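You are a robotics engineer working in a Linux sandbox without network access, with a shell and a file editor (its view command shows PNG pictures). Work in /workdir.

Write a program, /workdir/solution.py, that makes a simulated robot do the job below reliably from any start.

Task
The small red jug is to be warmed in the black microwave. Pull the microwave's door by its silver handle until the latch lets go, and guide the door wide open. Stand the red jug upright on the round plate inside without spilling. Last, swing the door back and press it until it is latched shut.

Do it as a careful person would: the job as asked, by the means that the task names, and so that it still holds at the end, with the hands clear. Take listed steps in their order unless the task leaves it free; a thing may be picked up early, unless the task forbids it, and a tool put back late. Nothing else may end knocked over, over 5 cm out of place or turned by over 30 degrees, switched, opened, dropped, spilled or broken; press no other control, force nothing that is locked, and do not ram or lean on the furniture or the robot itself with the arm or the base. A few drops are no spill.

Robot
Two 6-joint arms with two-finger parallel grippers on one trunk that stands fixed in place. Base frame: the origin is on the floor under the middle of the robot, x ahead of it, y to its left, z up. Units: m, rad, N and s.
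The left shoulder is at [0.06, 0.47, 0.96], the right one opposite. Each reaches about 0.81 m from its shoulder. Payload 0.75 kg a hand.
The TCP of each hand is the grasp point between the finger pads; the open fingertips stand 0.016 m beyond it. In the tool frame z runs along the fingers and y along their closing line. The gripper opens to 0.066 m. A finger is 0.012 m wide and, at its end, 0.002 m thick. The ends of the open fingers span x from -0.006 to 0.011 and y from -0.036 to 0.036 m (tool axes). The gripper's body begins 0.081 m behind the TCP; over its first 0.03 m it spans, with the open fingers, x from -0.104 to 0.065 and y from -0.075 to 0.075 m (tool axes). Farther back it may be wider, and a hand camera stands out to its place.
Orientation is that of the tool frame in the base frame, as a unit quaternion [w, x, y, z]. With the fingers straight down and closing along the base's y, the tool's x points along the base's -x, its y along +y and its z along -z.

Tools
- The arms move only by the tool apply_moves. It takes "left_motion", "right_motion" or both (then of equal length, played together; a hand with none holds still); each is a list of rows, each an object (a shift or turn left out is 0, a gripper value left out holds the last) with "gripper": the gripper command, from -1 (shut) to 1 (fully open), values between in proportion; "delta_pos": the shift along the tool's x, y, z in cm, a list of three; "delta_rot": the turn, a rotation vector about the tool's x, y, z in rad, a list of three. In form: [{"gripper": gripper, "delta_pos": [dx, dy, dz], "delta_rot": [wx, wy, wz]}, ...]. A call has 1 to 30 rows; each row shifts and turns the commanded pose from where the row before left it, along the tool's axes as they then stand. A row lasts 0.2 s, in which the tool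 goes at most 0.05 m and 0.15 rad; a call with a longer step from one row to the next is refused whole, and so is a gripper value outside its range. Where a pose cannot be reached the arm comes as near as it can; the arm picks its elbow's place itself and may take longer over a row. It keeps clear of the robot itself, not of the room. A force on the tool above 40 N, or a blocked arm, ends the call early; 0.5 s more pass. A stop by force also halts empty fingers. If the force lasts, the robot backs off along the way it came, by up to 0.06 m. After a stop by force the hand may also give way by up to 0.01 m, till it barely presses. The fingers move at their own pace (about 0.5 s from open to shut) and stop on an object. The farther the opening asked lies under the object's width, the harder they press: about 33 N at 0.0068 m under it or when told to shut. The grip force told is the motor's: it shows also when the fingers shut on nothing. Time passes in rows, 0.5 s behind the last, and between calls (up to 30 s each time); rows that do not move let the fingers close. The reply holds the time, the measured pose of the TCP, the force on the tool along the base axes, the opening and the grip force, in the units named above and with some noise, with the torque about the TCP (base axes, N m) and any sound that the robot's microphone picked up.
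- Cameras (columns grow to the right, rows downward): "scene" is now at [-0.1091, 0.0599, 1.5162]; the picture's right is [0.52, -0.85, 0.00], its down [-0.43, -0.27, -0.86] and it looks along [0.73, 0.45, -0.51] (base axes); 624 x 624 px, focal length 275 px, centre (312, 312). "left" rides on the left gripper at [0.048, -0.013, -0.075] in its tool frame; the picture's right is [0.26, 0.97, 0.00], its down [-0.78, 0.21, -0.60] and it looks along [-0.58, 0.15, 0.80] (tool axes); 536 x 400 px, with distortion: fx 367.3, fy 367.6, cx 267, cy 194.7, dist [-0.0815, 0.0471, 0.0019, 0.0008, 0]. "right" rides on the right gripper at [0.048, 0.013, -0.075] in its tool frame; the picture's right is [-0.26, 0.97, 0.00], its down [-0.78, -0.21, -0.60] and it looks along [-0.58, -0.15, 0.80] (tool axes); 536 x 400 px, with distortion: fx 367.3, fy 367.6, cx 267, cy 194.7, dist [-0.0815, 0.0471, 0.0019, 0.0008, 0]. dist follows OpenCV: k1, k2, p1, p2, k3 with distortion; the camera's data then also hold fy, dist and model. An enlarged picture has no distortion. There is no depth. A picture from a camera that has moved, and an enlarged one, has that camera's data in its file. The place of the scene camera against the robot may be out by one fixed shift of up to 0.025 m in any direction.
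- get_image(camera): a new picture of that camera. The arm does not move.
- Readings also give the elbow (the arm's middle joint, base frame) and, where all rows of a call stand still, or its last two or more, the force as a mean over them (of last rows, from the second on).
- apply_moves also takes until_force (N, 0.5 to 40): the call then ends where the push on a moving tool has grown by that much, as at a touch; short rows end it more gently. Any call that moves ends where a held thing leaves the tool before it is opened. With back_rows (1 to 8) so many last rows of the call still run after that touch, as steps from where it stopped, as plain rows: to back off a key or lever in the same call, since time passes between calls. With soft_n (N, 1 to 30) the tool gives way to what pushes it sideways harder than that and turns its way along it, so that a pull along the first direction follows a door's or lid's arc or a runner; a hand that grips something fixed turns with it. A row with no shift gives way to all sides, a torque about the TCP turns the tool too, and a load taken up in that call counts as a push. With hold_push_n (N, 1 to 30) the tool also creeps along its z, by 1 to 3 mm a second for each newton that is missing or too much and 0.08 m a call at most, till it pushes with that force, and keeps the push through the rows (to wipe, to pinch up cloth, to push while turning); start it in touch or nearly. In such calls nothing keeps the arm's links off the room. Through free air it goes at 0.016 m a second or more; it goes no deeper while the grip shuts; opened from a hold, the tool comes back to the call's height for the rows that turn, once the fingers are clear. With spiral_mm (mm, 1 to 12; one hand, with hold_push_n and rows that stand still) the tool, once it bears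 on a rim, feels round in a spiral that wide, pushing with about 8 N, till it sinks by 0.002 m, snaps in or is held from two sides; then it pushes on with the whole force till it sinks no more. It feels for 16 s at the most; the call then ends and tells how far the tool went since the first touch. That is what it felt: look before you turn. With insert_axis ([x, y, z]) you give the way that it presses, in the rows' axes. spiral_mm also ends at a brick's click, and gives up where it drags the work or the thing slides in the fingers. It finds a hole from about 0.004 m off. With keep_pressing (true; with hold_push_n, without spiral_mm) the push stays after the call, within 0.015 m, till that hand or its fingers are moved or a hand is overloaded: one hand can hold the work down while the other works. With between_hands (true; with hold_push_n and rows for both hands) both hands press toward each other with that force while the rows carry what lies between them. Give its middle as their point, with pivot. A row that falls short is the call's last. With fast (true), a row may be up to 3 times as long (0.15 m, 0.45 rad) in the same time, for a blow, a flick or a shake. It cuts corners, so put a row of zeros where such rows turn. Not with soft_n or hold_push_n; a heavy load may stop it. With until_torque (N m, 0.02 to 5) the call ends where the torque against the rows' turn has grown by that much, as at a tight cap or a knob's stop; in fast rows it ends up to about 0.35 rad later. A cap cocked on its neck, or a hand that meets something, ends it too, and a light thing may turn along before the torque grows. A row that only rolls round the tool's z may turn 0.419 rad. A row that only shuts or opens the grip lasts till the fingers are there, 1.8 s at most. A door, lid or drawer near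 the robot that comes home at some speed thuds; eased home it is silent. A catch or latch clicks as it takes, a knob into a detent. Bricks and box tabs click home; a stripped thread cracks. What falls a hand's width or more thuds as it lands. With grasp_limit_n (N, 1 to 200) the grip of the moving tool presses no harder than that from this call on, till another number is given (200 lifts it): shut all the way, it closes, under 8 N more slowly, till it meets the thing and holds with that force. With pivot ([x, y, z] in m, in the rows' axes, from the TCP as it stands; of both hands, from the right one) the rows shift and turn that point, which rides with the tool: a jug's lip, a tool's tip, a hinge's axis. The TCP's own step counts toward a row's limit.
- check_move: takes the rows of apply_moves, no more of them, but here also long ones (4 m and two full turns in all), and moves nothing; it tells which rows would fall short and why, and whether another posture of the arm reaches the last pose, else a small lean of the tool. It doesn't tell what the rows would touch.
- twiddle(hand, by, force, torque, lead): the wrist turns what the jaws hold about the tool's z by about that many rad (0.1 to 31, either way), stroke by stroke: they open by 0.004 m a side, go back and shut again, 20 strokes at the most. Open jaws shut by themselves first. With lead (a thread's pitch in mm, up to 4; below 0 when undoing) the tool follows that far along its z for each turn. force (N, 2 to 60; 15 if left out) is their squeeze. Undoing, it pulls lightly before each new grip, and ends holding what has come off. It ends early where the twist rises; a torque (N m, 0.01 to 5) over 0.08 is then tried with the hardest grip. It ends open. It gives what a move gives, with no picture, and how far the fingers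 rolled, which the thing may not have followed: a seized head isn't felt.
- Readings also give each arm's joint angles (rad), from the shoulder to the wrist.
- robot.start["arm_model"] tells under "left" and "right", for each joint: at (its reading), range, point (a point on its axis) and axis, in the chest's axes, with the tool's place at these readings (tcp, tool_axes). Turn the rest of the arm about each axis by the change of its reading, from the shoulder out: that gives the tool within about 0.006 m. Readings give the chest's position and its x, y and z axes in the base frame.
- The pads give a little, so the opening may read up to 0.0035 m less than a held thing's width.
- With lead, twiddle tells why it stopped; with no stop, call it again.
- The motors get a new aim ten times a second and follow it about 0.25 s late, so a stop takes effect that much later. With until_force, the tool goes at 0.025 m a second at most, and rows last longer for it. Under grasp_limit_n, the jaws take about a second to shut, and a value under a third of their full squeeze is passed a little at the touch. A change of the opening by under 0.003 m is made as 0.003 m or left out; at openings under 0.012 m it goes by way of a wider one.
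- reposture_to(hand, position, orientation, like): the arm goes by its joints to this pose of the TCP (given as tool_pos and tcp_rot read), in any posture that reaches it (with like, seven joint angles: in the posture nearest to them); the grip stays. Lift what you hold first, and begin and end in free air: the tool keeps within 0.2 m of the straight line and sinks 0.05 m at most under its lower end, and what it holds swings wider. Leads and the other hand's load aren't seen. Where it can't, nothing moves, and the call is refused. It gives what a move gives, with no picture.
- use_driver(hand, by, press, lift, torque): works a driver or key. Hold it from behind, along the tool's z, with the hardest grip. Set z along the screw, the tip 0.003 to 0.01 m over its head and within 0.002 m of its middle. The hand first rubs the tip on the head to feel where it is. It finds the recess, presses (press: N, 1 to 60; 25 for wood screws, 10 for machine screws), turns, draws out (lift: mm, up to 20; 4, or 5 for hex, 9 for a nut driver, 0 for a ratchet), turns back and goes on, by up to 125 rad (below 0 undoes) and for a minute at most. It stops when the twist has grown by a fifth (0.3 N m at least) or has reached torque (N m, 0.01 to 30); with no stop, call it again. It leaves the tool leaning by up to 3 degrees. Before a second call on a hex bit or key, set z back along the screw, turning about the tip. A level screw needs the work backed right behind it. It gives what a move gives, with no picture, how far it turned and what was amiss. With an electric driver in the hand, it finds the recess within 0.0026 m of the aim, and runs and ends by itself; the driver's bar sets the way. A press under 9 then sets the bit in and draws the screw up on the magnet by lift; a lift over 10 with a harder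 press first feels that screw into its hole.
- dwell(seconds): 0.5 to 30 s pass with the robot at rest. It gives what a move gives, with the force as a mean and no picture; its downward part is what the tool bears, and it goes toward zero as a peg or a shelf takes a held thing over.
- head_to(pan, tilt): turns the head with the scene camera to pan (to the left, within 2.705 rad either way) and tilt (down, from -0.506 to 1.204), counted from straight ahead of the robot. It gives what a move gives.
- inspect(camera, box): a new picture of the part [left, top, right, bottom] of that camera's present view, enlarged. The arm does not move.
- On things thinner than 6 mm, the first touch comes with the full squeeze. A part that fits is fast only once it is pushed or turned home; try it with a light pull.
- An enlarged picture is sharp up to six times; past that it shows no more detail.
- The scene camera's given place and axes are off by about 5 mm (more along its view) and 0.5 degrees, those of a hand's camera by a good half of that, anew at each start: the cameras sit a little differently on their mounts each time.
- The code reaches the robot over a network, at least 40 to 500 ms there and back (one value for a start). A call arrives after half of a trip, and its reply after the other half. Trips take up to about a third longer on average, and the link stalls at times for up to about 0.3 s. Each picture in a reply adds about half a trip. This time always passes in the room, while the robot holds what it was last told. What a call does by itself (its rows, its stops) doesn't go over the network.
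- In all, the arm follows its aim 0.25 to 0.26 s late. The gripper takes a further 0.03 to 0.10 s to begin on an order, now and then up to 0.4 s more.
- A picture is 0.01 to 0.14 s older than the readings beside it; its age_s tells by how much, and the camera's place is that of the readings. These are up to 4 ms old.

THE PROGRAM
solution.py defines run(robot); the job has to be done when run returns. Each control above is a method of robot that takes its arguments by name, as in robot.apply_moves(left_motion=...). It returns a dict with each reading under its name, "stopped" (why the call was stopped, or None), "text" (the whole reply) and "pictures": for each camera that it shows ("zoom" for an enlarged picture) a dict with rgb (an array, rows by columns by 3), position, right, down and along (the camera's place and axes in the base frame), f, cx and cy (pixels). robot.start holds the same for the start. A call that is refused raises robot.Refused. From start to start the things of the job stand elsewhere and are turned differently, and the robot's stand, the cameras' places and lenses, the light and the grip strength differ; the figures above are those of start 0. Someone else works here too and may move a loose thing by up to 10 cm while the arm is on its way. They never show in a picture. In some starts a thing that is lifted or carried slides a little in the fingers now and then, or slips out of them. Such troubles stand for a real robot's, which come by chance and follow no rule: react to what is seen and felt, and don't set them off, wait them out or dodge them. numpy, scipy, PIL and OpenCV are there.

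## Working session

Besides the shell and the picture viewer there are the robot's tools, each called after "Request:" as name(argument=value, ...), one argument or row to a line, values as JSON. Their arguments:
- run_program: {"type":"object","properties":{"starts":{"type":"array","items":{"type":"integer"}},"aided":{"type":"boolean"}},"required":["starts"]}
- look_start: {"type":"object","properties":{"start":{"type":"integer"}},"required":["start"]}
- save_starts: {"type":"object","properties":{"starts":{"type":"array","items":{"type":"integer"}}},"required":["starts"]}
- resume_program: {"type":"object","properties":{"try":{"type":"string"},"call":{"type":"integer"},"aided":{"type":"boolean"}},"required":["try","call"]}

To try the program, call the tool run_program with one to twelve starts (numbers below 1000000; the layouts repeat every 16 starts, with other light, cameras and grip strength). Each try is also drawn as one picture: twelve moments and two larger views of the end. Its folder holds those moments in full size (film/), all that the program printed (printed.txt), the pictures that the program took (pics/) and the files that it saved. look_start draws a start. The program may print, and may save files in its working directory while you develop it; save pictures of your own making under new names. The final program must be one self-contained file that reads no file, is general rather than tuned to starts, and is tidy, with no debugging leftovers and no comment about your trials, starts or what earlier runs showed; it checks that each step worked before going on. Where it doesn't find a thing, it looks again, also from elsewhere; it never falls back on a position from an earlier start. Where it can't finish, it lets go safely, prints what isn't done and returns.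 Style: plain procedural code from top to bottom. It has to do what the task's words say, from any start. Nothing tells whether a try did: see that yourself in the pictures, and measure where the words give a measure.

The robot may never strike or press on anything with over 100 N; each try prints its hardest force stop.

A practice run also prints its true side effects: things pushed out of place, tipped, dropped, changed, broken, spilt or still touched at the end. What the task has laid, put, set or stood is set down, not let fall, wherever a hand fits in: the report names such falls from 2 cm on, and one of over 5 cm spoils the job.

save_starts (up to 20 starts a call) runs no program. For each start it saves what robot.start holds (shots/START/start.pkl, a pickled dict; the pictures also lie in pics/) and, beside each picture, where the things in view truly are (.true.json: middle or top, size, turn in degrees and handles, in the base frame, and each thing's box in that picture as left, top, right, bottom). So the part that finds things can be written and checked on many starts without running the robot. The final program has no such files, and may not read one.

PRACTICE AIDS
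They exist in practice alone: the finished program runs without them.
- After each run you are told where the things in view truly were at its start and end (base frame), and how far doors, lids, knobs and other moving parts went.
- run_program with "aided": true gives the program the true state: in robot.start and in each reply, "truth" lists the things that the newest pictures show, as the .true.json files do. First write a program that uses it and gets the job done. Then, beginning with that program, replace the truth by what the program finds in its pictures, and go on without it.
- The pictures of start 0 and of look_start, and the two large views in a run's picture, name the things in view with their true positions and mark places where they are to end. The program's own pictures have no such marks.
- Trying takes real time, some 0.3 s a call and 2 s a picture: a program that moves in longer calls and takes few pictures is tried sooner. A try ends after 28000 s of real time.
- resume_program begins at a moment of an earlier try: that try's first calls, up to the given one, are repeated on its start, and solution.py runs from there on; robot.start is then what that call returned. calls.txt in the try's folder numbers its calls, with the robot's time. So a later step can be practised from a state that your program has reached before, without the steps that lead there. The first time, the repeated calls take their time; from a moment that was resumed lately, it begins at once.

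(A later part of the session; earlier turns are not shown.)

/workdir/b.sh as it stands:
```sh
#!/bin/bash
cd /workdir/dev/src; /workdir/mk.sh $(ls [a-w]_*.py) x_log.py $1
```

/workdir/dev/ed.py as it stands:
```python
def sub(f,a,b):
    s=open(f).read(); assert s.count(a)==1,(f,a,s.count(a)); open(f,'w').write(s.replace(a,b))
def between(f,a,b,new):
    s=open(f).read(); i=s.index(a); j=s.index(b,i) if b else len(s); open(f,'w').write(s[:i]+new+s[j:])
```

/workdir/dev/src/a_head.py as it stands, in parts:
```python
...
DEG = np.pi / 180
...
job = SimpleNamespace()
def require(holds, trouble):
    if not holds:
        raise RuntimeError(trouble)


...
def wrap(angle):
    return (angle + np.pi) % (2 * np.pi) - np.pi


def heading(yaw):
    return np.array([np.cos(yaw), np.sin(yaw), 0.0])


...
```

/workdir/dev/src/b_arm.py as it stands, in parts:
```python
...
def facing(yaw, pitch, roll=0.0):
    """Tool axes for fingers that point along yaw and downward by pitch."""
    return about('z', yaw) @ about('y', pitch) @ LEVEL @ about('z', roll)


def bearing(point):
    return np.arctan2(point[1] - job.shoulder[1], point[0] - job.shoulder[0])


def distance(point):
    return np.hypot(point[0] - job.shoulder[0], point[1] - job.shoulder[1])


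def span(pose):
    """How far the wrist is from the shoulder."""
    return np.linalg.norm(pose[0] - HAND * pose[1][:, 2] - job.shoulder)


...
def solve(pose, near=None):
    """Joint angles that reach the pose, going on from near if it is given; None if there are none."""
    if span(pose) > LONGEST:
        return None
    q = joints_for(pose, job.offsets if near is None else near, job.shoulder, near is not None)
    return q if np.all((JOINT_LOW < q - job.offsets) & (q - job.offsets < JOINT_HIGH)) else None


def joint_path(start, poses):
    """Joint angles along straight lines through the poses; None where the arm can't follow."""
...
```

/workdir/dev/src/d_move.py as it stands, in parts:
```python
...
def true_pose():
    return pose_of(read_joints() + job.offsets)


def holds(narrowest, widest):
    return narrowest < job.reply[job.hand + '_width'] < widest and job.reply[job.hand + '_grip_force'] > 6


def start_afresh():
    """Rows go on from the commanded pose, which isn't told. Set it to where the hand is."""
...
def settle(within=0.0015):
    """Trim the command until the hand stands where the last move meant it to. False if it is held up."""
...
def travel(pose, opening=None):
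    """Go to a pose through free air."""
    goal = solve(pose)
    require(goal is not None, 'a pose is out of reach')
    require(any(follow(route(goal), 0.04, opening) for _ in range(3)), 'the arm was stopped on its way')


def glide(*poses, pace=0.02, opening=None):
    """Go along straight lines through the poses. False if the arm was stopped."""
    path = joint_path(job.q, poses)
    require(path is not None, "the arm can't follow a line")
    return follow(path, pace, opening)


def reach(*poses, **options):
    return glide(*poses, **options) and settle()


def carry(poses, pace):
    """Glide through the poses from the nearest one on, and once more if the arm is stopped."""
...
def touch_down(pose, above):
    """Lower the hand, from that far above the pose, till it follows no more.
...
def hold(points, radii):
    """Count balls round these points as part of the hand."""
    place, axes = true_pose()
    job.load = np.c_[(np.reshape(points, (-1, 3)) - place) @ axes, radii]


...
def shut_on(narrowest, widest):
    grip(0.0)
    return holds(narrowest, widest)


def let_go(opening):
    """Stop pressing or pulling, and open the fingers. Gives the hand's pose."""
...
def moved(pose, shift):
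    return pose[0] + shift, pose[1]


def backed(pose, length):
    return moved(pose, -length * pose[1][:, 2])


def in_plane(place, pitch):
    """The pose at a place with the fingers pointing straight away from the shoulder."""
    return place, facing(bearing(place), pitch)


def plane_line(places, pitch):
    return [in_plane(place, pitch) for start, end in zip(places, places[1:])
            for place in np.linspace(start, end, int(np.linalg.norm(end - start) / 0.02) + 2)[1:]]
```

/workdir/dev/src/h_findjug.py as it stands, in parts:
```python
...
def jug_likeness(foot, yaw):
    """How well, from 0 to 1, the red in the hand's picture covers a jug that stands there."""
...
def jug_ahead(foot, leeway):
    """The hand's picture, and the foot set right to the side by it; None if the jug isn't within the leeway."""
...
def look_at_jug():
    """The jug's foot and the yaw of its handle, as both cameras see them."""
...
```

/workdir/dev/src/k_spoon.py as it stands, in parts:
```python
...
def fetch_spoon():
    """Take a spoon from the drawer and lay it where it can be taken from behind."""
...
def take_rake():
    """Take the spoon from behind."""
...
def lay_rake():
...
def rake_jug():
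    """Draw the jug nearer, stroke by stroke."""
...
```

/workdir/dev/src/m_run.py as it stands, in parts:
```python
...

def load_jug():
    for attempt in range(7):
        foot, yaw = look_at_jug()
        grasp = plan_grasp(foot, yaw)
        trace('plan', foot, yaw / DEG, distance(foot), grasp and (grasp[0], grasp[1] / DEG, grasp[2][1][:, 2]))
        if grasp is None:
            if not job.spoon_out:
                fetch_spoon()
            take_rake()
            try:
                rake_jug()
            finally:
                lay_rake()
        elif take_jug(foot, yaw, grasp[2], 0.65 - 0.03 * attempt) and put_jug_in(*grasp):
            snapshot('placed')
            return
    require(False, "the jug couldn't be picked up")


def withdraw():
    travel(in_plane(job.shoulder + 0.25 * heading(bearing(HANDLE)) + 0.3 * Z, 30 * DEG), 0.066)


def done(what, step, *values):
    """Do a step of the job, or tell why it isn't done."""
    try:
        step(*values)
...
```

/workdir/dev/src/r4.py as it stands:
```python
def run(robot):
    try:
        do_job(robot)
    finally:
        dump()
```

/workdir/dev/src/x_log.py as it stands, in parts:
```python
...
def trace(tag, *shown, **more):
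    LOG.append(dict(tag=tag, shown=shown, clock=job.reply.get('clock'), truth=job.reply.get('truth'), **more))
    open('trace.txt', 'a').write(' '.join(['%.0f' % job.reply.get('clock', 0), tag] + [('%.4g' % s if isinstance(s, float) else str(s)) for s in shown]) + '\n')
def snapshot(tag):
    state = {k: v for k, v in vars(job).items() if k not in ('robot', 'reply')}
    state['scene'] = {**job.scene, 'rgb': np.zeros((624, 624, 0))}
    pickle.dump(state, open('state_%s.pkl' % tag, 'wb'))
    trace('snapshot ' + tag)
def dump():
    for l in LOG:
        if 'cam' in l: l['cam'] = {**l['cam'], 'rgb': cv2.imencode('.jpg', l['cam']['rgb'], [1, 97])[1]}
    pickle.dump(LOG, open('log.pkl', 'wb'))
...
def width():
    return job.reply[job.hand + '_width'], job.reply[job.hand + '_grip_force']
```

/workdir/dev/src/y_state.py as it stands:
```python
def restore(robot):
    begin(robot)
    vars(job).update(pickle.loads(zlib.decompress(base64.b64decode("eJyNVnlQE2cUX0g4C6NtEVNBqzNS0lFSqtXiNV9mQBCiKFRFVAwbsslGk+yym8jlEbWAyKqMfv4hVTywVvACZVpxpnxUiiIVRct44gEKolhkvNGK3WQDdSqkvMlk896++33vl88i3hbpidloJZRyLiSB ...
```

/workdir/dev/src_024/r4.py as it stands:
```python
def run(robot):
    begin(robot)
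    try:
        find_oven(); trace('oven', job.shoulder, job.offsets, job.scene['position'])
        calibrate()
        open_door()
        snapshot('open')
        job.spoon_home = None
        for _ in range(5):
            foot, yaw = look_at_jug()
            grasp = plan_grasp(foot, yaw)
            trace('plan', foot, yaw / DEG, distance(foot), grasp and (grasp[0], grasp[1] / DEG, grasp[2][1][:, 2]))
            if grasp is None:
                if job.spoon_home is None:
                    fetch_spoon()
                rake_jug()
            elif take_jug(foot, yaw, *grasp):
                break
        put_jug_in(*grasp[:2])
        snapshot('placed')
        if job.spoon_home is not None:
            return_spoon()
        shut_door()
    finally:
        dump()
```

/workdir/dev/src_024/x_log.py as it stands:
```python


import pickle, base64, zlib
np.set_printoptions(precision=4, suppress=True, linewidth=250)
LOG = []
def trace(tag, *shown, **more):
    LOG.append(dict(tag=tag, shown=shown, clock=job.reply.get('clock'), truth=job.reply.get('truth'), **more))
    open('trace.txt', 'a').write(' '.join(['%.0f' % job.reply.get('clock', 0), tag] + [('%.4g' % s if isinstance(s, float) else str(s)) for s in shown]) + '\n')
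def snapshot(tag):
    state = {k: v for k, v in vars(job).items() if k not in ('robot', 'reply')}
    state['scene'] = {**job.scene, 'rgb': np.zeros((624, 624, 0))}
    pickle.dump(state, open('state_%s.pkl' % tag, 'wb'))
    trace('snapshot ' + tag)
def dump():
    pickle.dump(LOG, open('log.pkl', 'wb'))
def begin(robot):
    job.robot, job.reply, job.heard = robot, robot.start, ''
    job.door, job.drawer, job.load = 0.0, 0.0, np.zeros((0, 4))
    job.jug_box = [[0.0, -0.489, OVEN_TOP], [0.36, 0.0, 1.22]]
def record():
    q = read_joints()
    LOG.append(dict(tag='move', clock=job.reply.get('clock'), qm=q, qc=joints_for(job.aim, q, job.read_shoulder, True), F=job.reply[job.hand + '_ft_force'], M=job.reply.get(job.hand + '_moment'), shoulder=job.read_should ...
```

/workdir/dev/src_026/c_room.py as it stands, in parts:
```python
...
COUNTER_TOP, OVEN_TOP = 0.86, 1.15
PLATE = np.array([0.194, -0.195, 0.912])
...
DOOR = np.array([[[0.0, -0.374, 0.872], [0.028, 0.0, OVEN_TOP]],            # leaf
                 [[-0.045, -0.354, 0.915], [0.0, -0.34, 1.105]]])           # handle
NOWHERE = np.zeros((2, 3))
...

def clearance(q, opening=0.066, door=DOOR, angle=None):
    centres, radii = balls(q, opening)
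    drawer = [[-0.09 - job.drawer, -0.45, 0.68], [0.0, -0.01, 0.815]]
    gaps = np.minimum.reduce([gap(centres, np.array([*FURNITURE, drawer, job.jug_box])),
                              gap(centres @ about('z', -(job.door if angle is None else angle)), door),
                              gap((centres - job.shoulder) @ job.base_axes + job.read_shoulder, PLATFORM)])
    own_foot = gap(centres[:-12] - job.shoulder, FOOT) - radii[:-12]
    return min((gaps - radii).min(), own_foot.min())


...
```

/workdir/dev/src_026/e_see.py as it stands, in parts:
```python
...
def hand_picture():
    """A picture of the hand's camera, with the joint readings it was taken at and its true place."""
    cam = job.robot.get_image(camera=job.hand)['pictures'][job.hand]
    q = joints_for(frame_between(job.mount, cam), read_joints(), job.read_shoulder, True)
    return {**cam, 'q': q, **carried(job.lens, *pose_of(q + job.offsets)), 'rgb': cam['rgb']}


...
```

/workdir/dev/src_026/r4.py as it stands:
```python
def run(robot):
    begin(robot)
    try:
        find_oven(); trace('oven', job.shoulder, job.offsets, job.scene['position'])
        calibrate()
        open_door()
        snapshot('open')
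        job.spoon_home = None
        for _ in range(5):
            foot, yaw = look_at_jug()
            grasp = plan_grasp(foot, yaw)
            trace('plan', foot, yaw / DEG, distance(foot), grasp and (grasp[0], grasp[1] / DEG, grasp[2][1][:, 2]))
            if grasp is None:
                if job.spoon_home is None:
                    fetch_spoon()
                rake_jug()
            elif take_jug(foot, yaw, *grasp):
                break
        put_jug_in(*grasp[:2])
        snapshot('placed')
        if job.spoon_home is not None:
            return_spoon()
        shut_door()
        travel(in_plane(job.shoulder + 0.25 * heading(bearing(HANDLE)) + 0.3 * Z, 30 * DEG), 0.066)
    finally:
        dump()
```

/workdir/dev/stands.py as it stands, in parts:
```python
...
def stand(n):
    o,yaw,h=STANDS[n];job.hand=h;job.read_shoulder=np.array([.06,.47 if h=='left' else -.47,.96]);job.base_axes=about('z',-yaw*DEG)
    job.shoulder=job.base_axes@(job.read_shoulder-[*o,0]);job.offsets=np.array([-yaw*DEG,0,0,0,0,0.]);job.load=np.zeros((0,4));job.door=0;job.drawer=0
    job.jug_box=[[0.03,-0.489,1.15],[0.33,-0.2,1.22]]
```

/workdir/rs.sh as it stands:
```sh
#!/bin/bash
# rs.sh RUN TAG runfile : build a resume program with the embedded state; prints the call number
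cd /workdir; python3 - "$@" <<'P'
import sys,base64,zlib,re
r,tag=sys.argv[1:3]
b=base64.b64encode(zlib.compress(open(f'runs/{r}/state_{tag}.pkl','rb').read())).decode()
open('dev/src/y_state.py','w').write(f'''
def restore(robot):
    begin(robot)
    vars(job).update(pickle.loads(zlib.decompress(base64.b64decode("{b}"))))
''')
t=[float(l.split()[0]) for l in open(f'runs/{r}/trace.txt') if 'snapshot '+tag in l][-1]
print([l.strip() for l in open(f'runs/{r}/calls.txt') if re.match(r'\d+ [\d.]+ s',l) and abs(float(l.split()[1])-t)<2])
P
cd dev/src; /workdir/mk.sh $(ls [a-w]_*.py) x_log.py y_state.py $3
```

View /workdir/start0/pics/000_scene.png

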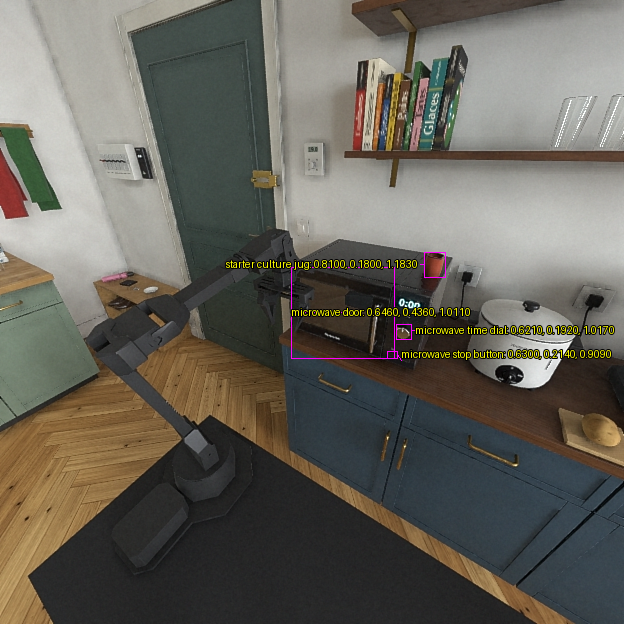

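```bash
cd /workdir; ls runs | tail -30; cat dev/logs.py dev/show.py dev/t20.py dev/ed.py; for r in runs/027*; do echo $r; grep -E "^[0-9]+ (plan|lifted|missed|mouth|inside|released|FAILED)" $r/trace.txt | cut -c1-170; done
```

```text
021_start16
021_start17
022_start16
022_start17
023_start16
024_start16
024_start17
025_start34
025_start36
025_start37
025_start41
025_start44
025_start45
026_start41
027_start34
027_start37
027_start41
027_start44
027_start48
027_start51
027_start54
027_start55
027_start58
027_start59
027_start62
027_start63
028_start34
029_start51
030_start34
031_start51
import pickle,cv2
def load(r):
    L=pickle.load(open(f'/workdir/runs/{r}/log.pkl','rb'))
    for l in L:
        if 'cam' in l and l['cam']['rgb'].ndim<3: l['cam']['rgb']=cv2.imdecode(l['cam']['rgb'],1)
    return L
# show.py RUN cols size tag[,tag..] [from:to] -> m.png
import sys,pickle,cv2,numpy as np
from logs import load
L=[]
for r in sys.argv[1].split(','): L+=load(r)
cols,size=int(sys.argv[2]),int(sys.argv[3]);tags=sys.argv[4].split(',')
P=[l for l in L if l['tag'] in tags and 'cam' in l]
if len(sys.argv)>5: P=P[slice(*[int(x) if x else None for x in sys.argv[5].split(':')])]
T=[]
for l in P:
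    im=l['cam']['rgb'];t=np.zeros((size,size,3),np.uint8);h=int(size*im.shape[0]/im.shape[1]);t[:h]=cv2.resize(im,(size,h),interpolation=cv2.INTER_AREA)
    cv2.putText(t,'%s %.0f'%(l['tag'],l['clock']),(4,16),0,.5,(255,255,0),1);T.append(t)
while len(T)%cols: T.append(T[0]*0)
cv2.imwrite('/workdir/m.png',np.vstack([np.hstack(T[k:k+cols]) for k in range(0,len(T),cols)])[...,::-1])
from logs import load
import numpy as np,sys
np.set_printoptions(precision=4,suppress=True,linewidth=200)
for r in sys.argv[1:]:
    L=load(r);on=False
    for l in L:
        if l['tag']=='at jug':on=True
        if on and l['tag']!='move':
            t=[x for x in (l.get('truth') or []) if 'jug' in str(x.get('name',''))]
            print(r,l['tag'],round(l['clock'],1),[{k:v for k,v in x.items() if k not in('box','boxes')} for x in t][:1])
        if l['tag']=='released':break
def sub(f,a,b):
    s=open(f).read(); assert s.count(a)==1,(f,a,s.count(a)); open(f,'w').write(s.replace(a,b))
def between(f,a,b,new):
    s=open(f).read(); i=s.index(a); j=s.index(b,i) if b else len(s); open(f,'w').write(s[:i]+new+s[j:])
runs/027_start34
77 plan [ 0.1764 -0.4554  1.15  ] 147 0.8053 None
238 plan [ 0.0877 -0.1698  1.15  ] 21 0.6571 (0.04, 21.0, array([ 0.9332, -0.0267, -0.3584]))
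258 lifted (0.0468, 29.4) [-0.0001 -0.0022  0.0308]
294 FAILED standing the jug on the plate and latching the door the jug wasn't found
runs/027_start37
74 plan [ 0.216  -0.4445  1.15  ] 144 0.8419 None
253 FAILED standing the jug on the plate and latching the door there is no room to draw the jug nearer
runs/027_start41
75 plan [ 0.2266 -0.3692  1.15  ] 216 0.8294 None
241 plan [ 0.0828 -0.0627  1.15  ] 285 0.6616 (0.04, 21.0, array([ 0.8429, -0.4014, -0.3584]))
265 lifted (0.0473, 27.7) [-0.0235 -0.0013  0.0225]
303 FAILED standing the jug on the plate and latching the door the jug wasn't found
runs/027_start44
69 plan [ 0.2392 -0.3868  1.15  ] 234 0.8551 None
320 FAILED standing the jug on the plate and latching the door the arm can't follow a line
runs/027_start48
74 plan [ 0.1647 -0.4531  1.15  ] 36 0.7924 None
227 plan [ 0.0821 -0.1931  1.15  ] 345 0.6517 (0.04, 21.0, array([ 0.9317, -0.0585, -0.3584]))
247 lifted (0.0464, 31.8) [ 0.0011 -0.0015  0.0324]
257 mouth (0.0464, 31.5) [-0.0014 -0.0003 -0.0021]
266 inside (0.0464, 31.9) [-0.0011  0.0006  0.0006]
272 released [0.0015 0.0025 0.0221]
325 FAILED putting the spoon back the spoon didn't get to its place
runs/027_start51
75 plan [ 0.1704 -0.4409  1.15  ] 342 0.7627 None
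149 FAILED standing the jug on the plate and latching the door the spoon didn't get to its place
218 FAILED shutting the drawer the drawer didn't slide
runs/027_start54
74 plan [ 0.1621 -0.3652  1.15  ] 210 0.7659 None
219 plan [ 0.11   -0.1501  1.15  ] 210 0.6844 (0.04, 21.0, array([ 0.8501,  0.3859, -0.3584]))
240 lifted (0.0478, 32.9) [-0.0296  0.0011  0.0236]
252 mouth (0.0476, 33.3) [-0.0001 -0.     -0.003 ]
263 inside (0.0476, 33.2) [ 0.0016  0.0033 -0.0012]
273 released [0.0011 0.0023 0.0011]
runs/027_start55
72 plan [ 0.1469 -0.3464  1.15  ] 114 0.7246 None
234 plan [ 0.0741 -0.2239  1.15  ] 93 0.6464 (0.04, 21.0, array([ 0.699 ,  0.6189, -0.3584]))
260 lifted (0.049, 33.0) [-0.0236 -0.002   0.0319]
274 mouth (0.049, 32.7) [0.0003 0.0007 0.0033]
300 FAILED standing the jug on the plate and latching the door the arm can't follow a line
runs/027_start58
65 plan [ 0.2002 -0.437   1.15  ] 48 0.7972 None
215 plan [ 0.083  -0.1822  1.15  ] 336 0.6616 (0.04, 21.0, array([ 0.9285,  0.0974, -0.3584]))
234 lifted (0.047, 26.1) [-0.0006  0.001   0.0299]
247 mouth (0.047, 26.3) [-0.0001  0.0004 -0.0005]
255 inside (0.0466, 25.0) [-0.0027 -0.0007 -0.0029]
265 released [-0.0013 -0.0011 -0.0012]
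runs/027_start59
68 plan [ 0.1658 -0.4245  1.15  ] 135 0.7656 None
178 FAILED standing the jug on the plate and latching the door the spoon didn't get to its place
runs/027_start62
80 plan [ 0.2234 -0.4429  1.15  ] 51 0.8156 None
277 plan [ 0.0737 -0.0684  1.15  ] 342 0.6685 (0.04, 21.0, array([ 0.898 ,  0.2553, -0.3584]))
299 lifted (0.0479, 23.3) [0.0004 0.0024 0.0316]
308 mouth (0.0479, 22.9) [0.0012 0.0005 0.0014]
317 inside (0.0479, 22.3) [-0.0014  0.0003 -0.0052]
329 released [ 0.0002  0.002  -0.0013]
runs/027_start63
99 plan [ 0.1093 -0.3797  1.15  ] 87 0.3852 (0.04, 21.0, array([ 0.6822,  0.6373, -0.3584]))
122 lifted (0.0477, 33.1) [-0.0002  0.0013  0.0317]
138 mouth (0.048, 32.5) [ 0.0004 -0.0001 -0.0025]
181 plan [ 0.1012 -0.3901  1.15  ] 81 0.3742 (0.04, 21.0, array([ 0.7557,  0.5482, -0.3584]))
201 lifted (0.0484, 33.4) [0.0011 0.0007 0.0341]
216 mouth (0.0484, 32.9) [-0.0002  0.0008 -0.0004]
223 inside (0.0484, 33.1) [-0.0005 -0.0004 -0.0011]
236 released [ 0.0013  0.0002 -0.0022]
```

```bash
cd /workdir/dev; python3 show.py 027_start34,027_start41,027_start48,027_start55 4 400 "at jug,lifted" ; cat src/e12.py src/e11.py; cat ../runs/030_start34/printed.txt | tail -40; tail -30 ../runs/030_start34/trace.txt | cut -c1-200
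```

```text
def run(robot):
    restore(robot)
    try:
        start_afresh()
        path = joint_path(job.q, way_out(job.spoon_home) + [above(SPOON_REST)])
        for k in range(0, len(path) - 2, 2):
            follow(path[k:k + 3], 0.015)
            print(k, job.reply['clock'], true_pose()[0], width(), job.stopped)
            if width()[0] < 0.004:
                break
    finally:
        dump()
def run(robot):
    restore(robot)
    try:
        start_afresh()
        place, axes = pose_of(job.q)
        for k in range(12):
            glide((place + [-0.012 * k, 0, 0.004], axes), pace=0.014)
            r = robot.get_image(camera='left')
            t = [x for x in r['truth'] if 'jug' in x['name']]
            print(k, job.reply['clock'], true_pose()[0], width(), job.reply['left_ft_force'], job.stopped, t and (t[0]['centre'], t[0]['tilt']))
            if width()[0] < 0.03:
                break
    finally:
        dump()
0 260.4 [ 0.0888 -0.1697  1.2157] (0.0468, 29.2) [-24.7, 1.3, -14.7] None ([0.704, 0.45, 1.209], 1)
1 262.4 [ 0.0752 -0.1688  1.2249] (0.0468, 28.9) [28.9, -2.2, 11.8] None ([0.69, 0.452, 1.217], 1)
2 263.7 [ 0.0643 -0.1678  1.2263] (0.0468, 28.9) [26.4, -2.5, 11.0] None ([0.679, 0.452, 1.218], 0)
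3 265.0 [ 0.0522 -0.1671  1.2254] (0.0468, 28.6) [24.9, -2.0, 10.0] None ([0.667, 0.453, 1.217], 0)
4 266.3 [ 0.0407 -0.1663  1.2259] (0.0468, 28.7) [23.6, 0.1, 8.9] None ([0.656, 0.454, 1.218], 0)
5 267.6 [ 0.028  -0.1673  1.2248] (0.0468, 29.4) [21.7, -1.4, 9.0] None ([0.643, 0.453, 1.217], 0)
6 268.9 [ 0.015  -0.1677  1.2255] (0.0468, 29.0) [21.3, -0.1, 8.0] None ([0.63, 0.452, 1.217], 0)
7 270.2 [ 0.0018 -0.1674  1.2282] (0.0476, 0.2) [18.4, 0.3, 9.8] None ([0.488, 0.441, 0.979], 124)
8 272.6 [-0.0005 -0.167   1.2277] (0.0, 22.8) [0.1, -0.8, 3.8] stopped in row 1 (left hand): the held thing left the tool; the commanded pose is now the measured one ([0.463, 0.376, 0.715], 88)
259 afresh None [ 0.0003  0.0096  0.0015 -0.0007  0.0033  0.0001]
272 cut stopped in row 1 (left hand): the held thing left the tool; the commanded pose is now the measured one ['stopped in row 1 (left hand): the held thing left the tool; the commanded pose is now t
273 afresh None [ 0.0001  0.0023  0.0024  0.0001 -0.0019 -0.0003]
```

View /workdir/m.png

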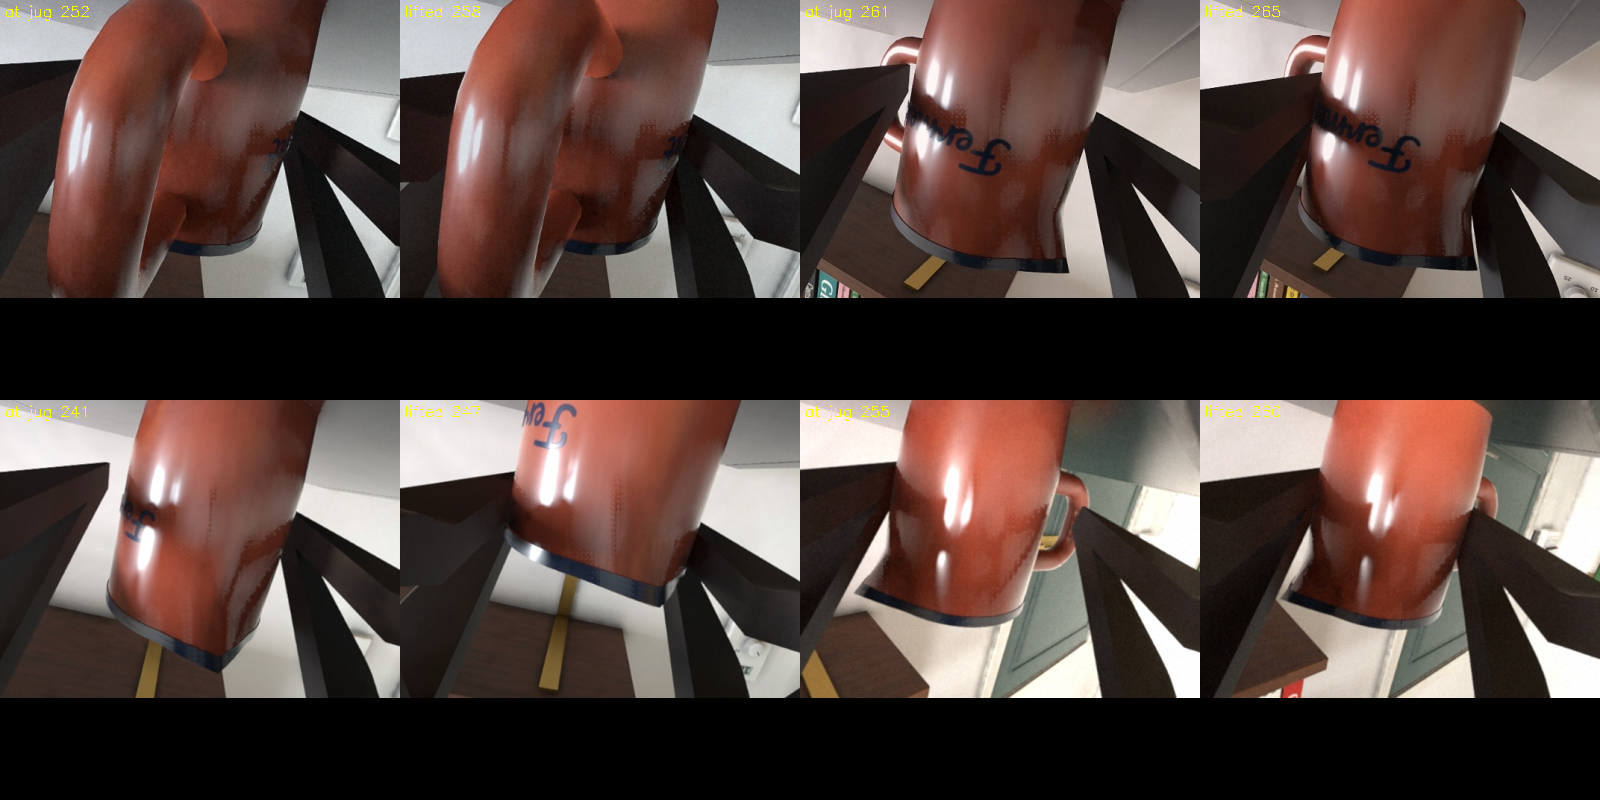

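```bash
cd /workdir/dev; cp -r src src_027; cd src; cat > i_carry.py <<'E'


# ---------------------------------------------------------------- carrying the jug

# How high on the jug to grip, the pitch, and the angles of its handle to the fingers that this allows.
GRASPS = ((0.04, 21, ((0, 105), (157, 180))), (0.047, 15, ((0, 45), (157, 180))))
# It is carried with one finger through its handle and the other under its spout, both this far past its axis.
HOOK_HEIGHT, HOOK_PITCH, HOOK_DEPTH = 0.04, 21 * DEG, 0.008
JUG_WIDTH = 0.04, 0.058


def lifted(pose):
    return moved(backed(pose, 0.008), 0.01 * Z)


def raised(pose):
    """The pose at the height for carrying, drawn back only as far as the arm's reach asks for."""
    top = moved(pose, 0.03 * Z)
    while span(top) > 0.595:
        top = moved(top, -0.002 * heading(bearing(top[0])))
    return top


def can_grasp(pose):
    q = solve(lifted(pose))
    path = None if q is None else joint_path(q, [pose, backed(pose, 0.1)])
    if path is None or any(clearance(q, jug=False) < 0.0 for q in path[::4]):
        return False
    return abs(q[3]) < 0.1 or min(q[4] for q in path) > 0.25


def hook_pose(foot, yaw):
    return backed((foot + HOOK_HEIGHT * Z, facing(yaw, HOOK_PITCH)), -HOOK_DEPTH)


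def plan_hook(foot, yaw):
    """The hand's pose with a finger through the handle; None if the arm can't take it."""
    side = np.sign(wrap(yaw - bearing(foot)))
    for angle in (85, 80, 90, 76, 94):
        pose = hook_pose(foot, yaw - side * angle * DEG)
        if abs(wrap(yaw - side * angle * DEG - bearing(foot))) < 42 * DEG and span(pose) < 0.592 and can_grasp(pose):
            return pose
    return None


def plan_turn(foot, yaw):
    """A grasp on the jug's body, and the pose that leaves it near the oven's edge with its handle to the side."""
    goal = foot - max(foot[0] - 0.08, 0.0) / np.cos(bearing(foot)) * heading(bearing(foot))
    goal[1] = np.clip(goal[1], -0.42, -0.08)
    found, turns = [], np.arange(-42, 43, 3)
    for height, pitch, spans in GRASPS:
        starts, ends = ([(turn, (at + height * Z, facing(bearing(at) + turn * DEG, pitch * DEG))) for turn in turns]
                        for at in (foot, goal))
        ends = [(turn, pose) for turn, pose in ends if span(pose) < 0.595 and can_grasp(pose)]
        for turn, pose in starts:
            angle = wrap(yaw - bearing(foot) - turn * DEG) / DEG
            if any(low <= abs(angle) <= high for low, high in spans) and can_grasp(pose):
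                hindrance = np.interp(abs(angle), [20, 45, 105, 157, 175], [0, 10, 40, 25, 10]) + 21 - pitch
                for last, end in ends:
                    left_over = abs(abs(wrap((angle + last) * DEG)) / DEG - 85)
                    found.append((hindrance + 0.01 * (turn ** 2 + last ** 2) + 0.03 * left_over ** 2, pose, end))
    return min(found, key=lambda plan: plan[0])[1:] if found else None


def grip_jug(foot, yaw, pose, likeness):
    """Grip the jug. False, with the hand open and clear, if it has moved or wasn't caught."""
    travel(backed(pose, 0.11), 0.066)
    settle(0.003)
    if jug_likeness(foot, yaw) < likeness:
        return False
    reach(backed(pose, 0.05), pace=0.015)
    if jug_likeness(foot, yaw) > likeness and glide(pose, pace=0.008):
        settle()
        trace('at jug', true_pose()[0] - pose[0], cam=hand_picture())
        hold([foot + 0.055 * Z, foot + 0.045 * heading(yaw) + 0.055 * Z], [0.03, 0.022])
        if shut_on(*JUG_WIDTH):
            return True
    leave_jug()
    return False


def leave_jug():
    glide(backed(let_go(0.066), 0.11), pace=0.01)


def turn_jug(pose, end):
    """Shift and turn the gripped jug just above the oven's top, and let go of it."""
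    if carry([moved(lifted(pose), -0.004 * Z), moved(end, 0.006 * Z)], 0.01):
        touch_down(end, 0.003)
    trace('turned', width(), true_pose()[0] - end[0], cam=hand_picture())
    leave_jug()


def plan_carry(pose):
    """A spot on the plate, the way to the oven's mouth and the way in; None if there is no free way."""
    start, low = raised(pose)[0], PLATE[2] + pose[0][2] - OVEN_TOP + 0.014
    drawn = start - 0.06 * heading(bearing(start))
    middle = PLATE - 0.025 * heading(bearing(PLATE))
    for shift in sorted(np.mgrid[-0.04:0.001:0.02, -0.06:0.061:0.02, 0:1].reshape(3, -1).T, key=np.linalg.norm):
        end = np.r_[(middle + shift)[:2], low]
        for side in PLATE[1] + np.array([0, 0.03, -0.03, 0.06, -0.06]):
            mouth, inner = np.array([-0.075, side, low + 0.02]), end - 0.075 * heading(bearing(end))
            to_mouth = [lifted(pose), raised(pose), in_plane(drawn, HOOK_PITCH)]
            to_mouth += plane_line([drawn, np.r_[mouth[:2], start[2]], mouth], HOOK_PITCH)
            way_in = plane_line([mouth, inner - 0.04 * heading(bearing(end)) + 0.008 * Z, inner, end], HOOK_PITCH)
            path = joint_path(job.q, to_mouth + way_in)
            if path is not None and all(clearance(q, 0.052, jug=False) > 0.009 for q in path[:16:-3]):
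                return middle + shift, to_mouth, way_in
    return None


def put_jug_in(pose):
    """Carry the gripped jug to the plate and stand it there. False if it had to go back to the pose, or was lost."""
    plan = plan_carry(pose)
    spot, to_mouth, way_in = plan or (None, [], [])
    trace('carry', spot, to_mouth[-1:])
    if plan and carry(to_mouth[:2], 0.006) and carry(to_mouth[1:], 0.018) and holds(*JUG_WIDTH):
        job.jug_box = NOWHERE
        settle(0.003)
        trace('mouth', width(), true_pose()[0] - to_mouth[-1][0], cam=hand_picture())
        if carry(way_in, 0.012) and holds(*JUG_WIDTH):
            trace('inside', width(), true_pose()[0] - way_in[-1][0], cam=hand_picture())
            touch_down(in_plane(spot + (pose[0][2] - OVEN_TOP) * Z, HOOK_PITCH), 0.012)
            rest = let_go(0.066)
            trace('released', true_pose()[0] - spot - (pose[0][2] - OVEN_TOP) * Z, cam=hand_picture())
            way_out = [step for step in way_in[::-1] if distance(step[0]) < distance(spot) - 0.074]
            glide(backed(rest, 0.035), way_out[0], pace=0.012)
            foot = np.r_[backed(rest, HOOK_DEPTH)[0][:2], PLATE[2]]
            seen = any(jug_ahead(foot, leeway)[1] is not None for leeway in (0.018, 0.05))
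            carry(way_out + to_mouth[-1:], 0.02)
            require(seen, "the jug isn't seen standing on the plate")
            return True
    if holds(*JUG_WIDTH) and plan:
        carry(way_in[::-1] + to_mouth[::-1], 0.012)
        touch_down(pose, 0.009)
    leave_jug()
    require(plan, 'the arm has no free way to the plate')
    return False
E
PYTHONPATH=.. python3 - <<'E'
from ed import *
sub('c_room.py','door=DOOR, angle=None):','door=DOOR, angle=None, jug=True):')
sub('c_room.py','drawer, job.jug_box])','drawer, job.jug_box if jug else NOWHERE])')
between('m_run.py','def load_jug','def withdraw','''def load_jug():
    for attempt in range(9):
        foot, yaw = look_at_jug()
        hook, likeness = plan_hook(foot, yaw), 0.65 - 0.02 * attempt
        turn = None if hook else plan_turn(foot, yaw)
        trace('plan', foot, yaw / DEG, distance(foot), hook and hook[1][:, 2], turn and (turn[0][1][:, 2], turn[1][0], turn[1][1][:, 2]))
        if hook:
            if grip_jug(foot, yaw, hook, likeness) and put_jug_in(hook):
                snapshot('placed')
                return
        elif turn:
            if grip_jug(foot, yaw, turn[0], likeness):
                turn_jug(*turn)
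                snapshot('turned')
        else:
            if not job.spoon_out:
                fetch_spoon()
            take_rake()
            try:
                rake_jug()
            finally:
                lay_rake()
    require(False, "the jug couldn't be picked up")


''')
E
cat ../t23.py; cat ../mock.py; cat ../stands.py
```

```text
# offline dry run of everything after the door is open; prints clearances along all paths:  t23.py A x y yaw
from stands import *
import solution as S, mock, pickle, time, inspect
np.set_printoptions(precision=3,suppress=True,linewidth=200)
n=sys.argv[1];stand(n);job.trim=np.zeros((2,6));job.spoon_out=False
job.robot=mock.Mock(S);job.heard=''
job.q=solve(in_plane(job.shoulder+.4*heading(bearing(HANDLE)-.1)+.35*Z,30*DEG));job.robot.q[job.hand]=job.q-job.offsets;job.robot.pose[job.hand]=pose_of(job.q-job.offsets,job.read_shoulder);job.reply=job.robot.reply()
S.trace=lambda tag,*a,**k:print('  ',tag,*[x for x in a]) if tag in('stroke','plan','FAILED') else None
S.start_afresh();job.swing=S.plan_swing();job.door=job.swing[0]
S.record=S.snapshot=lambda *a:None
S.friction_lead=lambda q:0
S.hand_picture=lambda:None;S.oven_zoom=lambda *a:None
S.find_pull=lambda:np.array([-0.084-(0 if job.drawer<.01 else job.drawer),-0.233,0.745])
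S.find_outline=lambda cam,o,c,*a:(1,c+([0,.02,0] if c[2]<.8 else 0),0)
S.touch_down=lambda pose,a:S.glide(pose)
S.holds=lambda *a:True;S.jug_likeness=lambda *a:1;S.jug_ahead=lambda f,l:(None,f)
foot=[np.array([float(sys.argv[2]),float(sys.argv[3]),1.15])];YAW=float(sys.argv[4])*DEG
def fj():
    job.jug_box=[foot[0]-[.07,.07,0],foot[0]+[.07,.07,.065]];return None,foot[0]
S.find_jug=fj;S.handle_scores=lambda c,f,y:np.cos(y-YAW)
old=S.follow
def follow(path,pace=.03,opening=None,**k):
    st=[f for f in inspect.stack()[1:] if f.function not in('glide','travel','carry','reach','<genexpr>','<lambda>')][0]
    d=job.drawer;job.drawer=-1 if pose_of(path[-1])[0][2]<.84 or pose_of(path[0])[0][2]<.84 else d
    c=[clearance(q,.02) for q in path];job.drawer=d;P=np.array(path)
    if len(path)>2: print('%-12s n=%3d clear %.3f (%.2f) wrist %5.2f..%5.2f roll %.2f span %.3f end'%(st.function,len(path),min(c),np.argmin(c)/len(c),P[:,4].min(),P[:,4].max(),abs(P[:,3]).max(),max(span(pose_of(q)) for q in path)),pose_of(path[-1])[0])
    if st.function=='rake_jug' and 'way_back' in st.code_context[0]: foot[0]=np.array([.09,-.2,1.15])
    if st.function=='shut_door': job.heard='click'
    return old(path,pace,opening,**k)
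S.follow=follow
S.finish();S.withdraw();print(job.robot.t,job.robot.calls)
import numpy as np,pickle
from scipy.spatial.transform import Rotation
class Mock:
    def __init__(s,sol,start=0,watch=None):
        s.sol=sol;s.start=pickle.load(open(f'/workdir/shots/{start}/start.pkl','rb'));s.start['truth']=[1];s.watch=watch;s.q={};s.pose={};s.w={'left':.066,'right':.066};s.t=0;s.calls=0
        for h in('left','right'):
            m=-1 if h=='left' else 1
            s.q[h]=np.delete(s.start[h+'_joint angles'],2)*[m,1,1,m,1,m];w,x,y,z=s.start[h+'_tcp_rot']
            s.pose[h]=(np.array(s.start[h+'_tool_pos']),Rotation.from_quat([x,y,z,w]).as_matrix())
    def reply(s):
        r={'stopped':None,'text':'','pictures':{'zoom':None},'clock':s.t}
        for h in s.q:
            m=-1 if h=='left' else 1;x,y,z,w=Rotation.from_matrix(s.pose[h][1]).as_quat()
            r.update({h+'_joint angles':np.insert(s.q[h]*[m,1,1,m,1,m],2,0),h+'_tool_pos':s.pose[h][0],h+'_tcp_rot':[w,x,y,z],h+'_width':s.w[h],h+'_ft_force':[0,0,0],h+'_grip_force':27})
        return r
    def apply_moves(s,**k):
        h='left' if 'left_motion' in k else 'right';rows=k[h+'_motion'];assert 1<=len(rows)<=30;s.calls+=1;s.t+=.8
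        for r in rows:
            d=np.array(r.get('delta_pos',[0,0,0]))/100;t=np.array(r.get('delta_rot',[0,0,0]));assert np.linalg.norm(d)<=.05 and np.linalg.norm(t)<=.15,r
            p,M=s.pose[h];s.pose[h]=(p+M@d,M@Rotation.from_rotvec(t).as_matrix());s.t+=.2
            if 'gripper' in r: assert -1<=r['gripper']<=1.0;s.w[h]=(r['gripper']+1)*.033
            s.q[h]=s.sol.joints_for(s.pose[h],s.q[h],np.array([.06,.47 if h=='left' else -.47,.96]),True)
            if s.watch: s.watch(s,h)
        return s.reply()
    def inspect(s,**k): return s.reply()
    def reposture_to(s,**k): return s.reply()
    class Refused(Exception): pass
import sys,os;sys.path[:0]=['/workdir','/workdir/dev']
from solution import *
STANDS={'A':((.632,.623),0,'left'),'B':((.632,.723),0,'left'),'C':((.431,.675),45,'left'),'D':((.605,-.289),-45,'right')}
LAYOUT='ABABAABBCABBAABD'.replace('ABABAABB','ABABAAAB')
def stand(n):
    o,yaw,h=STANDS[n];job.hand=h;job.read_shoulder=np.array([.06,.47 if h=='left' else -.47,.96]);job.base_axes=about('z',-yaw*DEG)
    job.shoulder=job.base_axes@(job.read_shoulder-[*o,0]);job.offsets=np.array([-yaw*DEG,0,0,0,0,0.]);job.load=np.zeros((0,4));job.door=0;job.drawer=0
    job.jug_box=[[0.03,-0.489,1.15],[0.33,-0.2,1.22]]
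```

```bash
cd /workdir; ./b.sh r4.py; cd dev; cat > t27.py <<'E'
from stands import *
import solution as S, time
np.set_printoptions(precision=3,suppress=True,linewidth=200)
for n,foot in (('A',(.088,-.17)),('A',(.11,-.15)),('A',(.08,-.063)),('B',(.074,-.224)),('A',(.11,-.3)),('D',(.109,-.38))):
  stand(n);job.door=92*DEG;job.drawer=.235 if n!='D' else 0
  for yaw in (0,30,60,90,120,150,180):
    f=np.array([*foot,1.15]);y=bearing(f)+yaw*DEG;t0=time.time()
    h=plan_hook(f,y);s=''
    if h is None:
        t=plan_turn(f,y)
        if t:
            a,b=[np.arctan2(p[1][1,2],p[1][0,2]) for p in t];f2=t[1][0]*[1,1,0]+[0,0,1.15];y2=y+b-a
            s='turn %.0f -> %.0f  to %s handle %.0f '%((a-bearing(f))/DEG,(b-bearing(f2))/DEG,f2,wrap(y2-bearing(f2))/DEG);h=plan_hook(f2,y2);f=f2
        else: s='rake'
    if h is not None:
        job.q=solve(h);hold_=job.load
        p=plan_carry(h)
        s+='hook turn %.0f span %.3f'%((np.arctan2(h[1][1,2],h[1][0,2])-bearing(f))/DEG,span(h))+(' carry %s'%p[0] if p else ' NO CARRY')
    print(n,foot,yaw,s,'%.1fs'%(time.time()-t0))
E
python3 t27.py
```

```text
A (0.088, -0.17) 0 hook turn 0 span 0.566 carry [ 0.169 -0.194  0.912] 0.0s
A (0.088, -0.17) 30 turn -12 -> 33  to [ 0.08 -0.17  1.15] handle 75 hook turn -10 span 0.563 carry [ 0.169 -0.194  0.912] 0.4s
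A (0.088, -0.17) 60 hook turn -25 span 0.585 carry [ 0.169 -0.194  0.912] 0.0s
A (0.088, -0.17) 90 hook turn 5 span 0.567 carry [ 0.169 -0.194  0.912] 0.0s
A (0.088, -0.17) 120 hook turn 26 span 0.587 carry [ 0.169 -0.194  0.912] 0.0s
A (0.088, -0.17) 150 turn -9 -> -39  to [ 0.08 -0.17  1.15] handle 120 hook turn 30 span 0.587 carry [ 0.169 -0.194  0.912] 0.2s
A (0.088, -0.17) 180 turn -21 -> 39  to [ 0.08 -0.17  1.15] handle -120 hook turn -30 span 0.587 carry [ 0.169 -0.194  0.912] 0.2s
A (0.11, -0.15) 0 hook turn 0 span 0.585 carry [ 0.169 -0.194  0.912] 0.0s
A (0.11, -0.15) 30 turn -12 -> 33  to [ 0.08 -0.15  1.15] handle 75 hook turn -10 span 0.562 carry [ 0.169 -0.194  0.912] 0.2s
A (0.11, -0.15) 60 turn 3 -> 21  to [ 0.08 -0.15  1.15] handle 78 hook turn -7 span 0.561 carry [ 0.169 -0.194  0.912] 0.2s
A (0.11, -0.15) 90 hook turn 5 span 0.586 carry [ 0.169 -0.194  0.912] 0.0s
A (0.11, -0.15) 120 turn 24 -> -9  to [ 0.08 -0.15  1.15] handle 87 hook turn 2 span 0.559 carry [ 0.169 -0.194  0.912] 0.1s
A (0.11, -0.15) 150 turn -9 -> -36  to [ 0.08 -0.15  1.15] handle 123 hook turn 29 span 0.585 carry [ 0.169 -0.194  0.912] 0.1s
A (0.11, -0.15) 180 turn -21 -> 36  to [ 0.08 -0.15  1.15] handle -123 hook turn -29 span 0.585 carry [ 0.169 -0.194  0.912] 0.2s
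A (0.08, -0.063) 0 hook turn -0 span 0.565 carry [ 0.169 -0.194  0.912] 0.0s
A (0.08, -0.063) 30 turn -12 -> 33  to [ 0.08 -0.08  1.15] handle 75 hook turn -10 span 0.566 carry [ 0.169 -0.194  0.912] 0.2s
A (0.08, -0.063) 60 hook turn -25 span 0.584 carry [ 0.169 -0.194  0.912] 0.0s
A (0.08, -0.063) 90 hook turn 5 span 0.565 carry [ 0.169 -0.194  0.912] 0.0s
A (0.08, -0.063) 120 hook turn 30 span 0.592 carry [ 0.169 -0.194  0.912] 0.0s
A (0.08, -0.063) 150 turn -9 -> -33  to [ 0.08 -0.08  1.15] handle 126  0.1s
A (0.08, -0.063) 180 turn -21 -> 33  to [ 0.08 -0.08  1.15] handle -126  0.1s
B (0.074, -0.224) 0 hook turn 0 span 0.555 carry [ 0.169 -0.197  0.912] 0.0s
B (0.074, -0.224) 30 turn -12 -> 33  to [ 0.074 -0.224  1.15 ] handle 75 hook turn -10 span 0.558 carry [ 0.169 -0.197  0.912] 0.2s
B (0.074, -0.224) 60 hook turn -25 span 0.574 carry [ 0.169 -0.197  0.912] 0.0s
B (0.074, -0.224) 90 hook turn 5 span 0.556 carry [ 0.169 -0.197  0.912] 0.0s
B (0.074, -0.224) 120 hook turn 35 span 0.591 carry [ 0.169 -0.197  0.912] 0.0s
B (0.074, -0.224) 150 turn -9 -> -42  to [ 0.074 -0.224  1.15 ] handle 117 hook turn 32 span 0.586 carry [ 0.169 -0.197  0.912] 0.1s
B (0.074, -0.224) 180 turn 21 -> -42  to [ 0.074 -0.224  1.15 ] handle 117 hook turn 32 span 0.586 carry [ 0.169 -0.197  0.912] 0.2s
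A (0.11, -0.3) 0 turn -24 -> 33  to [ 0.08  -0.294  1.15 ] handle 57 hook turn -23 span 0.588 carry [ 0.169 -0.194  0.912] 0.1s
A (0.11, -0.3) 30 turn -15 -> 27  to [ 0.08  -0.294  1.15 ] handle 72 hook turn -13 span 0.577 carry [ 0.169 -0.194  0.912] 0.1s
A (0.11, -0.3) 60 turn 3 -> 21  to [ 0.08  -0.294  1.15 ] handle 78 hook turn -7 span 0.574 carry [ 0.169 -0.194  0.912] 0.1s
A (0.11, -0.3) 90 turn 15 -> 9  to [ 0.08  -0.294  1.15 ] handle 84 hook turn -1 span 0.572 carry [ 0.169 -0.194  0.912] 0.1s
A (0.11, -0.3) 120 turn 15 -> -15  to [ 0.08  -0.294  1.15 ] handle 90 hook turn 5 span 0.573 carry [ 0.169 -0.194  0.912] 0.1s
A (0.11, -0.3) 150 turn -9 -> -33  to [ 0.08  -0.294  1.15 ] handle 126  0.1s
A (0.11, -0.3) 180 turn -21 -> 33  to [ 0.08  -0.294  1.15 ] handle -126  0.1s
D (0.109, -0.38) 0 hook turn 0 span 0.366 carry [ 0.174 -0.149  0.912] 0.8s
D (0.109, -0.38) 30 turn -12 -> 33  to [ 0.08  -0.391  1.15 ] handle 75 hook turn -10 span 0.352 carry [ 0.174 -0.149  0.912] 1.1s
D (0.109, -0.38) 60 hook turn -25 span 0.383 carry [ 0.174 -0.149  0.912] 1.0s
D (0.109, -0.38) 90 hook turn 5 span 0.366 carry [ 0.174 -0.149  0.912] 0.8s
D (0.109, -0.38) 120 hook turn 35 span 0.399 carry [ 0.174 -0.149  0.912] 1.0s
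D (0.109, -0.38) 150 turn -9 -> -42  to [ 0.08  -0.391  1.15 ] handle 117 hook turn 32 span 0.376 carry [ 0.174 -0.149  0.912] 1.1s
D (0.109, -0.38) 180 turn 21 -> -42  to [ 0.08  -0.391  1.15 ] handle 117 hook turn 32 span 0.376 carry [ 0.174 -0.149  0.912] 1.2s
```

```bash
cd /workdir/dev/src; PYTHONPATH=.. python3 - <<'E'
from ed import *
sub('i_carry.py','side = np.sign(wrap(yaw - bearing(foot)))','side = np.copysign(1, wrap(yaw - bearing(foot)))')
sub('i_carry.py','foot[0] - 0.08, 0.0','foot[0] - 0.072, 0.0')
sub('i_carry.py','span(pose) < 0.592','span(pose) < 0.595')
E
cat > e13.py <<'E'
def run(robot):
    restore(robot)
    try:
        start_afresh()
        done('load', load_jug)
    finally:
        dump()
E
cd /workdir; ./rs.sh 027_start34 raked e13.py
```

```text
['124 233.6 s apply_moves', '125 233.9 s inspect']
```

Request:
resume_program(
  try="027_start34",
  call=124,
  aided=true,
)

```text
start 34: the program ran to its end; ended at 334 s after 61 calls; force stops 0; side effects: best spoon was pushed out of place; sideboard drawer1 was changed; picture: runs/032_start34/film.png
truly, at the start (base frame, m): microwave door middle [0.646, 0.436, 1.011], turned to 0.0 degrees (shut 0.0, open 100.0); starter culture jug middle [0.798, 0.177, 1.183], turned 144.0 degrees; microwave plate top [0.826, 0.428, 0.912], turned -90.0 degrees; microwave time dial middle [0.621, 0.192, 1.017], turned to -0.0 degrees (shut 0.0, open 330.0); microwave stop button middle [0.63, 0.214, 0.909], slid to -0.0 (shut 0.0, open 0.002); microwave start button middle [0.63, 0.17, 0.909], slid to -0.0 (shut 0.0, open 0.002)
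truly, at the end (base frame, m): microwave door middle [0.445, 0.617, 1.011], turned to 92.5 degrees (shut 0.0, open 100.0); starter culture jug middle [0.793, 0.414, 0.945], turned -58.0 degrees; microwave plate top [0.826, 0.428, 0.912], turned -90.0 degrees; microwave stop button middle [0.63, 0.214, 0.909], slid to -0.0 (shut 0.0, open 0.002); microwave time dial middle [0.621, 0.192, 1.017], turned to -0.0 degrees (shut 0.0, open 330.0); first sideboard drawer middle [0.515, 0.39, 0.721], slid to 0.2334 (shut 0.0, open 0.32); microwave turntable middle [0.826, 0.428, 0.908], turned to -0.0 degrees (shut 0.0, open 90.0); microwave start button middle [0.63, 0.17, 0.909], slid to -0.0 (shut 0.0, open 0.002); fork middle [0.496, 0.441, 0.696], turned -1.0 degrees; fork middle [0.497, 0.49, 0.696], turned 0.0 degrees; spoon middle [0.496, 0.326, 0.698], turned 0.0 degrees; fork middle [0.497, 0.537, 0.696], turned 0.0 degrees; spoon middle [0.496, 0.276, 0.698], turned -1.0 degrees; fork middle [0.497, 0.584, 0.696], turned -1.0 degrees; spoon middle [0.497, 0.229, 0.698], turned 1.0 degrees; spoon middle [0.593, 0.11, 0.863], turned -26.0 degrees
truly, parts that move: microwave door turns from 0 (shut) to 100 (open) degrees: 0 at the start, 0 to 92.5 on the way, 92.5 at the end; microwave time dial turns from 0 (shut) to 330 (open) degrees: -0 at the start, -0 to -0 on the way, -0 at the end; microwave stop button slides from 0 (shut) to 2 (open) mm: -0 at the start, -0 to -0 on the way, -0 at the end; microwave start button slides from 0 (shut) to 2 (open) mm: -0 at the start, -0 to -0 on the way, -0 at the end; microwave turntable turns from 0 (shut) to 90 (open) degrees: 0 at the start, 0 to 0 on the way, -0 at the end; rice cooker heat dial turns from 210 (shut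) to 0 (open) degrees: 210 at the start, 210 to 210 on the way, 210 at the end; second sideboard drawer slides from 0 (shut) to 320 (open) mm: 0 at the start, 0 to 0 on the way, 0 at the end; first sideboard drawer slides from 0 (shut) to 320 (open) mm: 0 at the start, 0 to 233.5 on the way, 233.4 at the end
```

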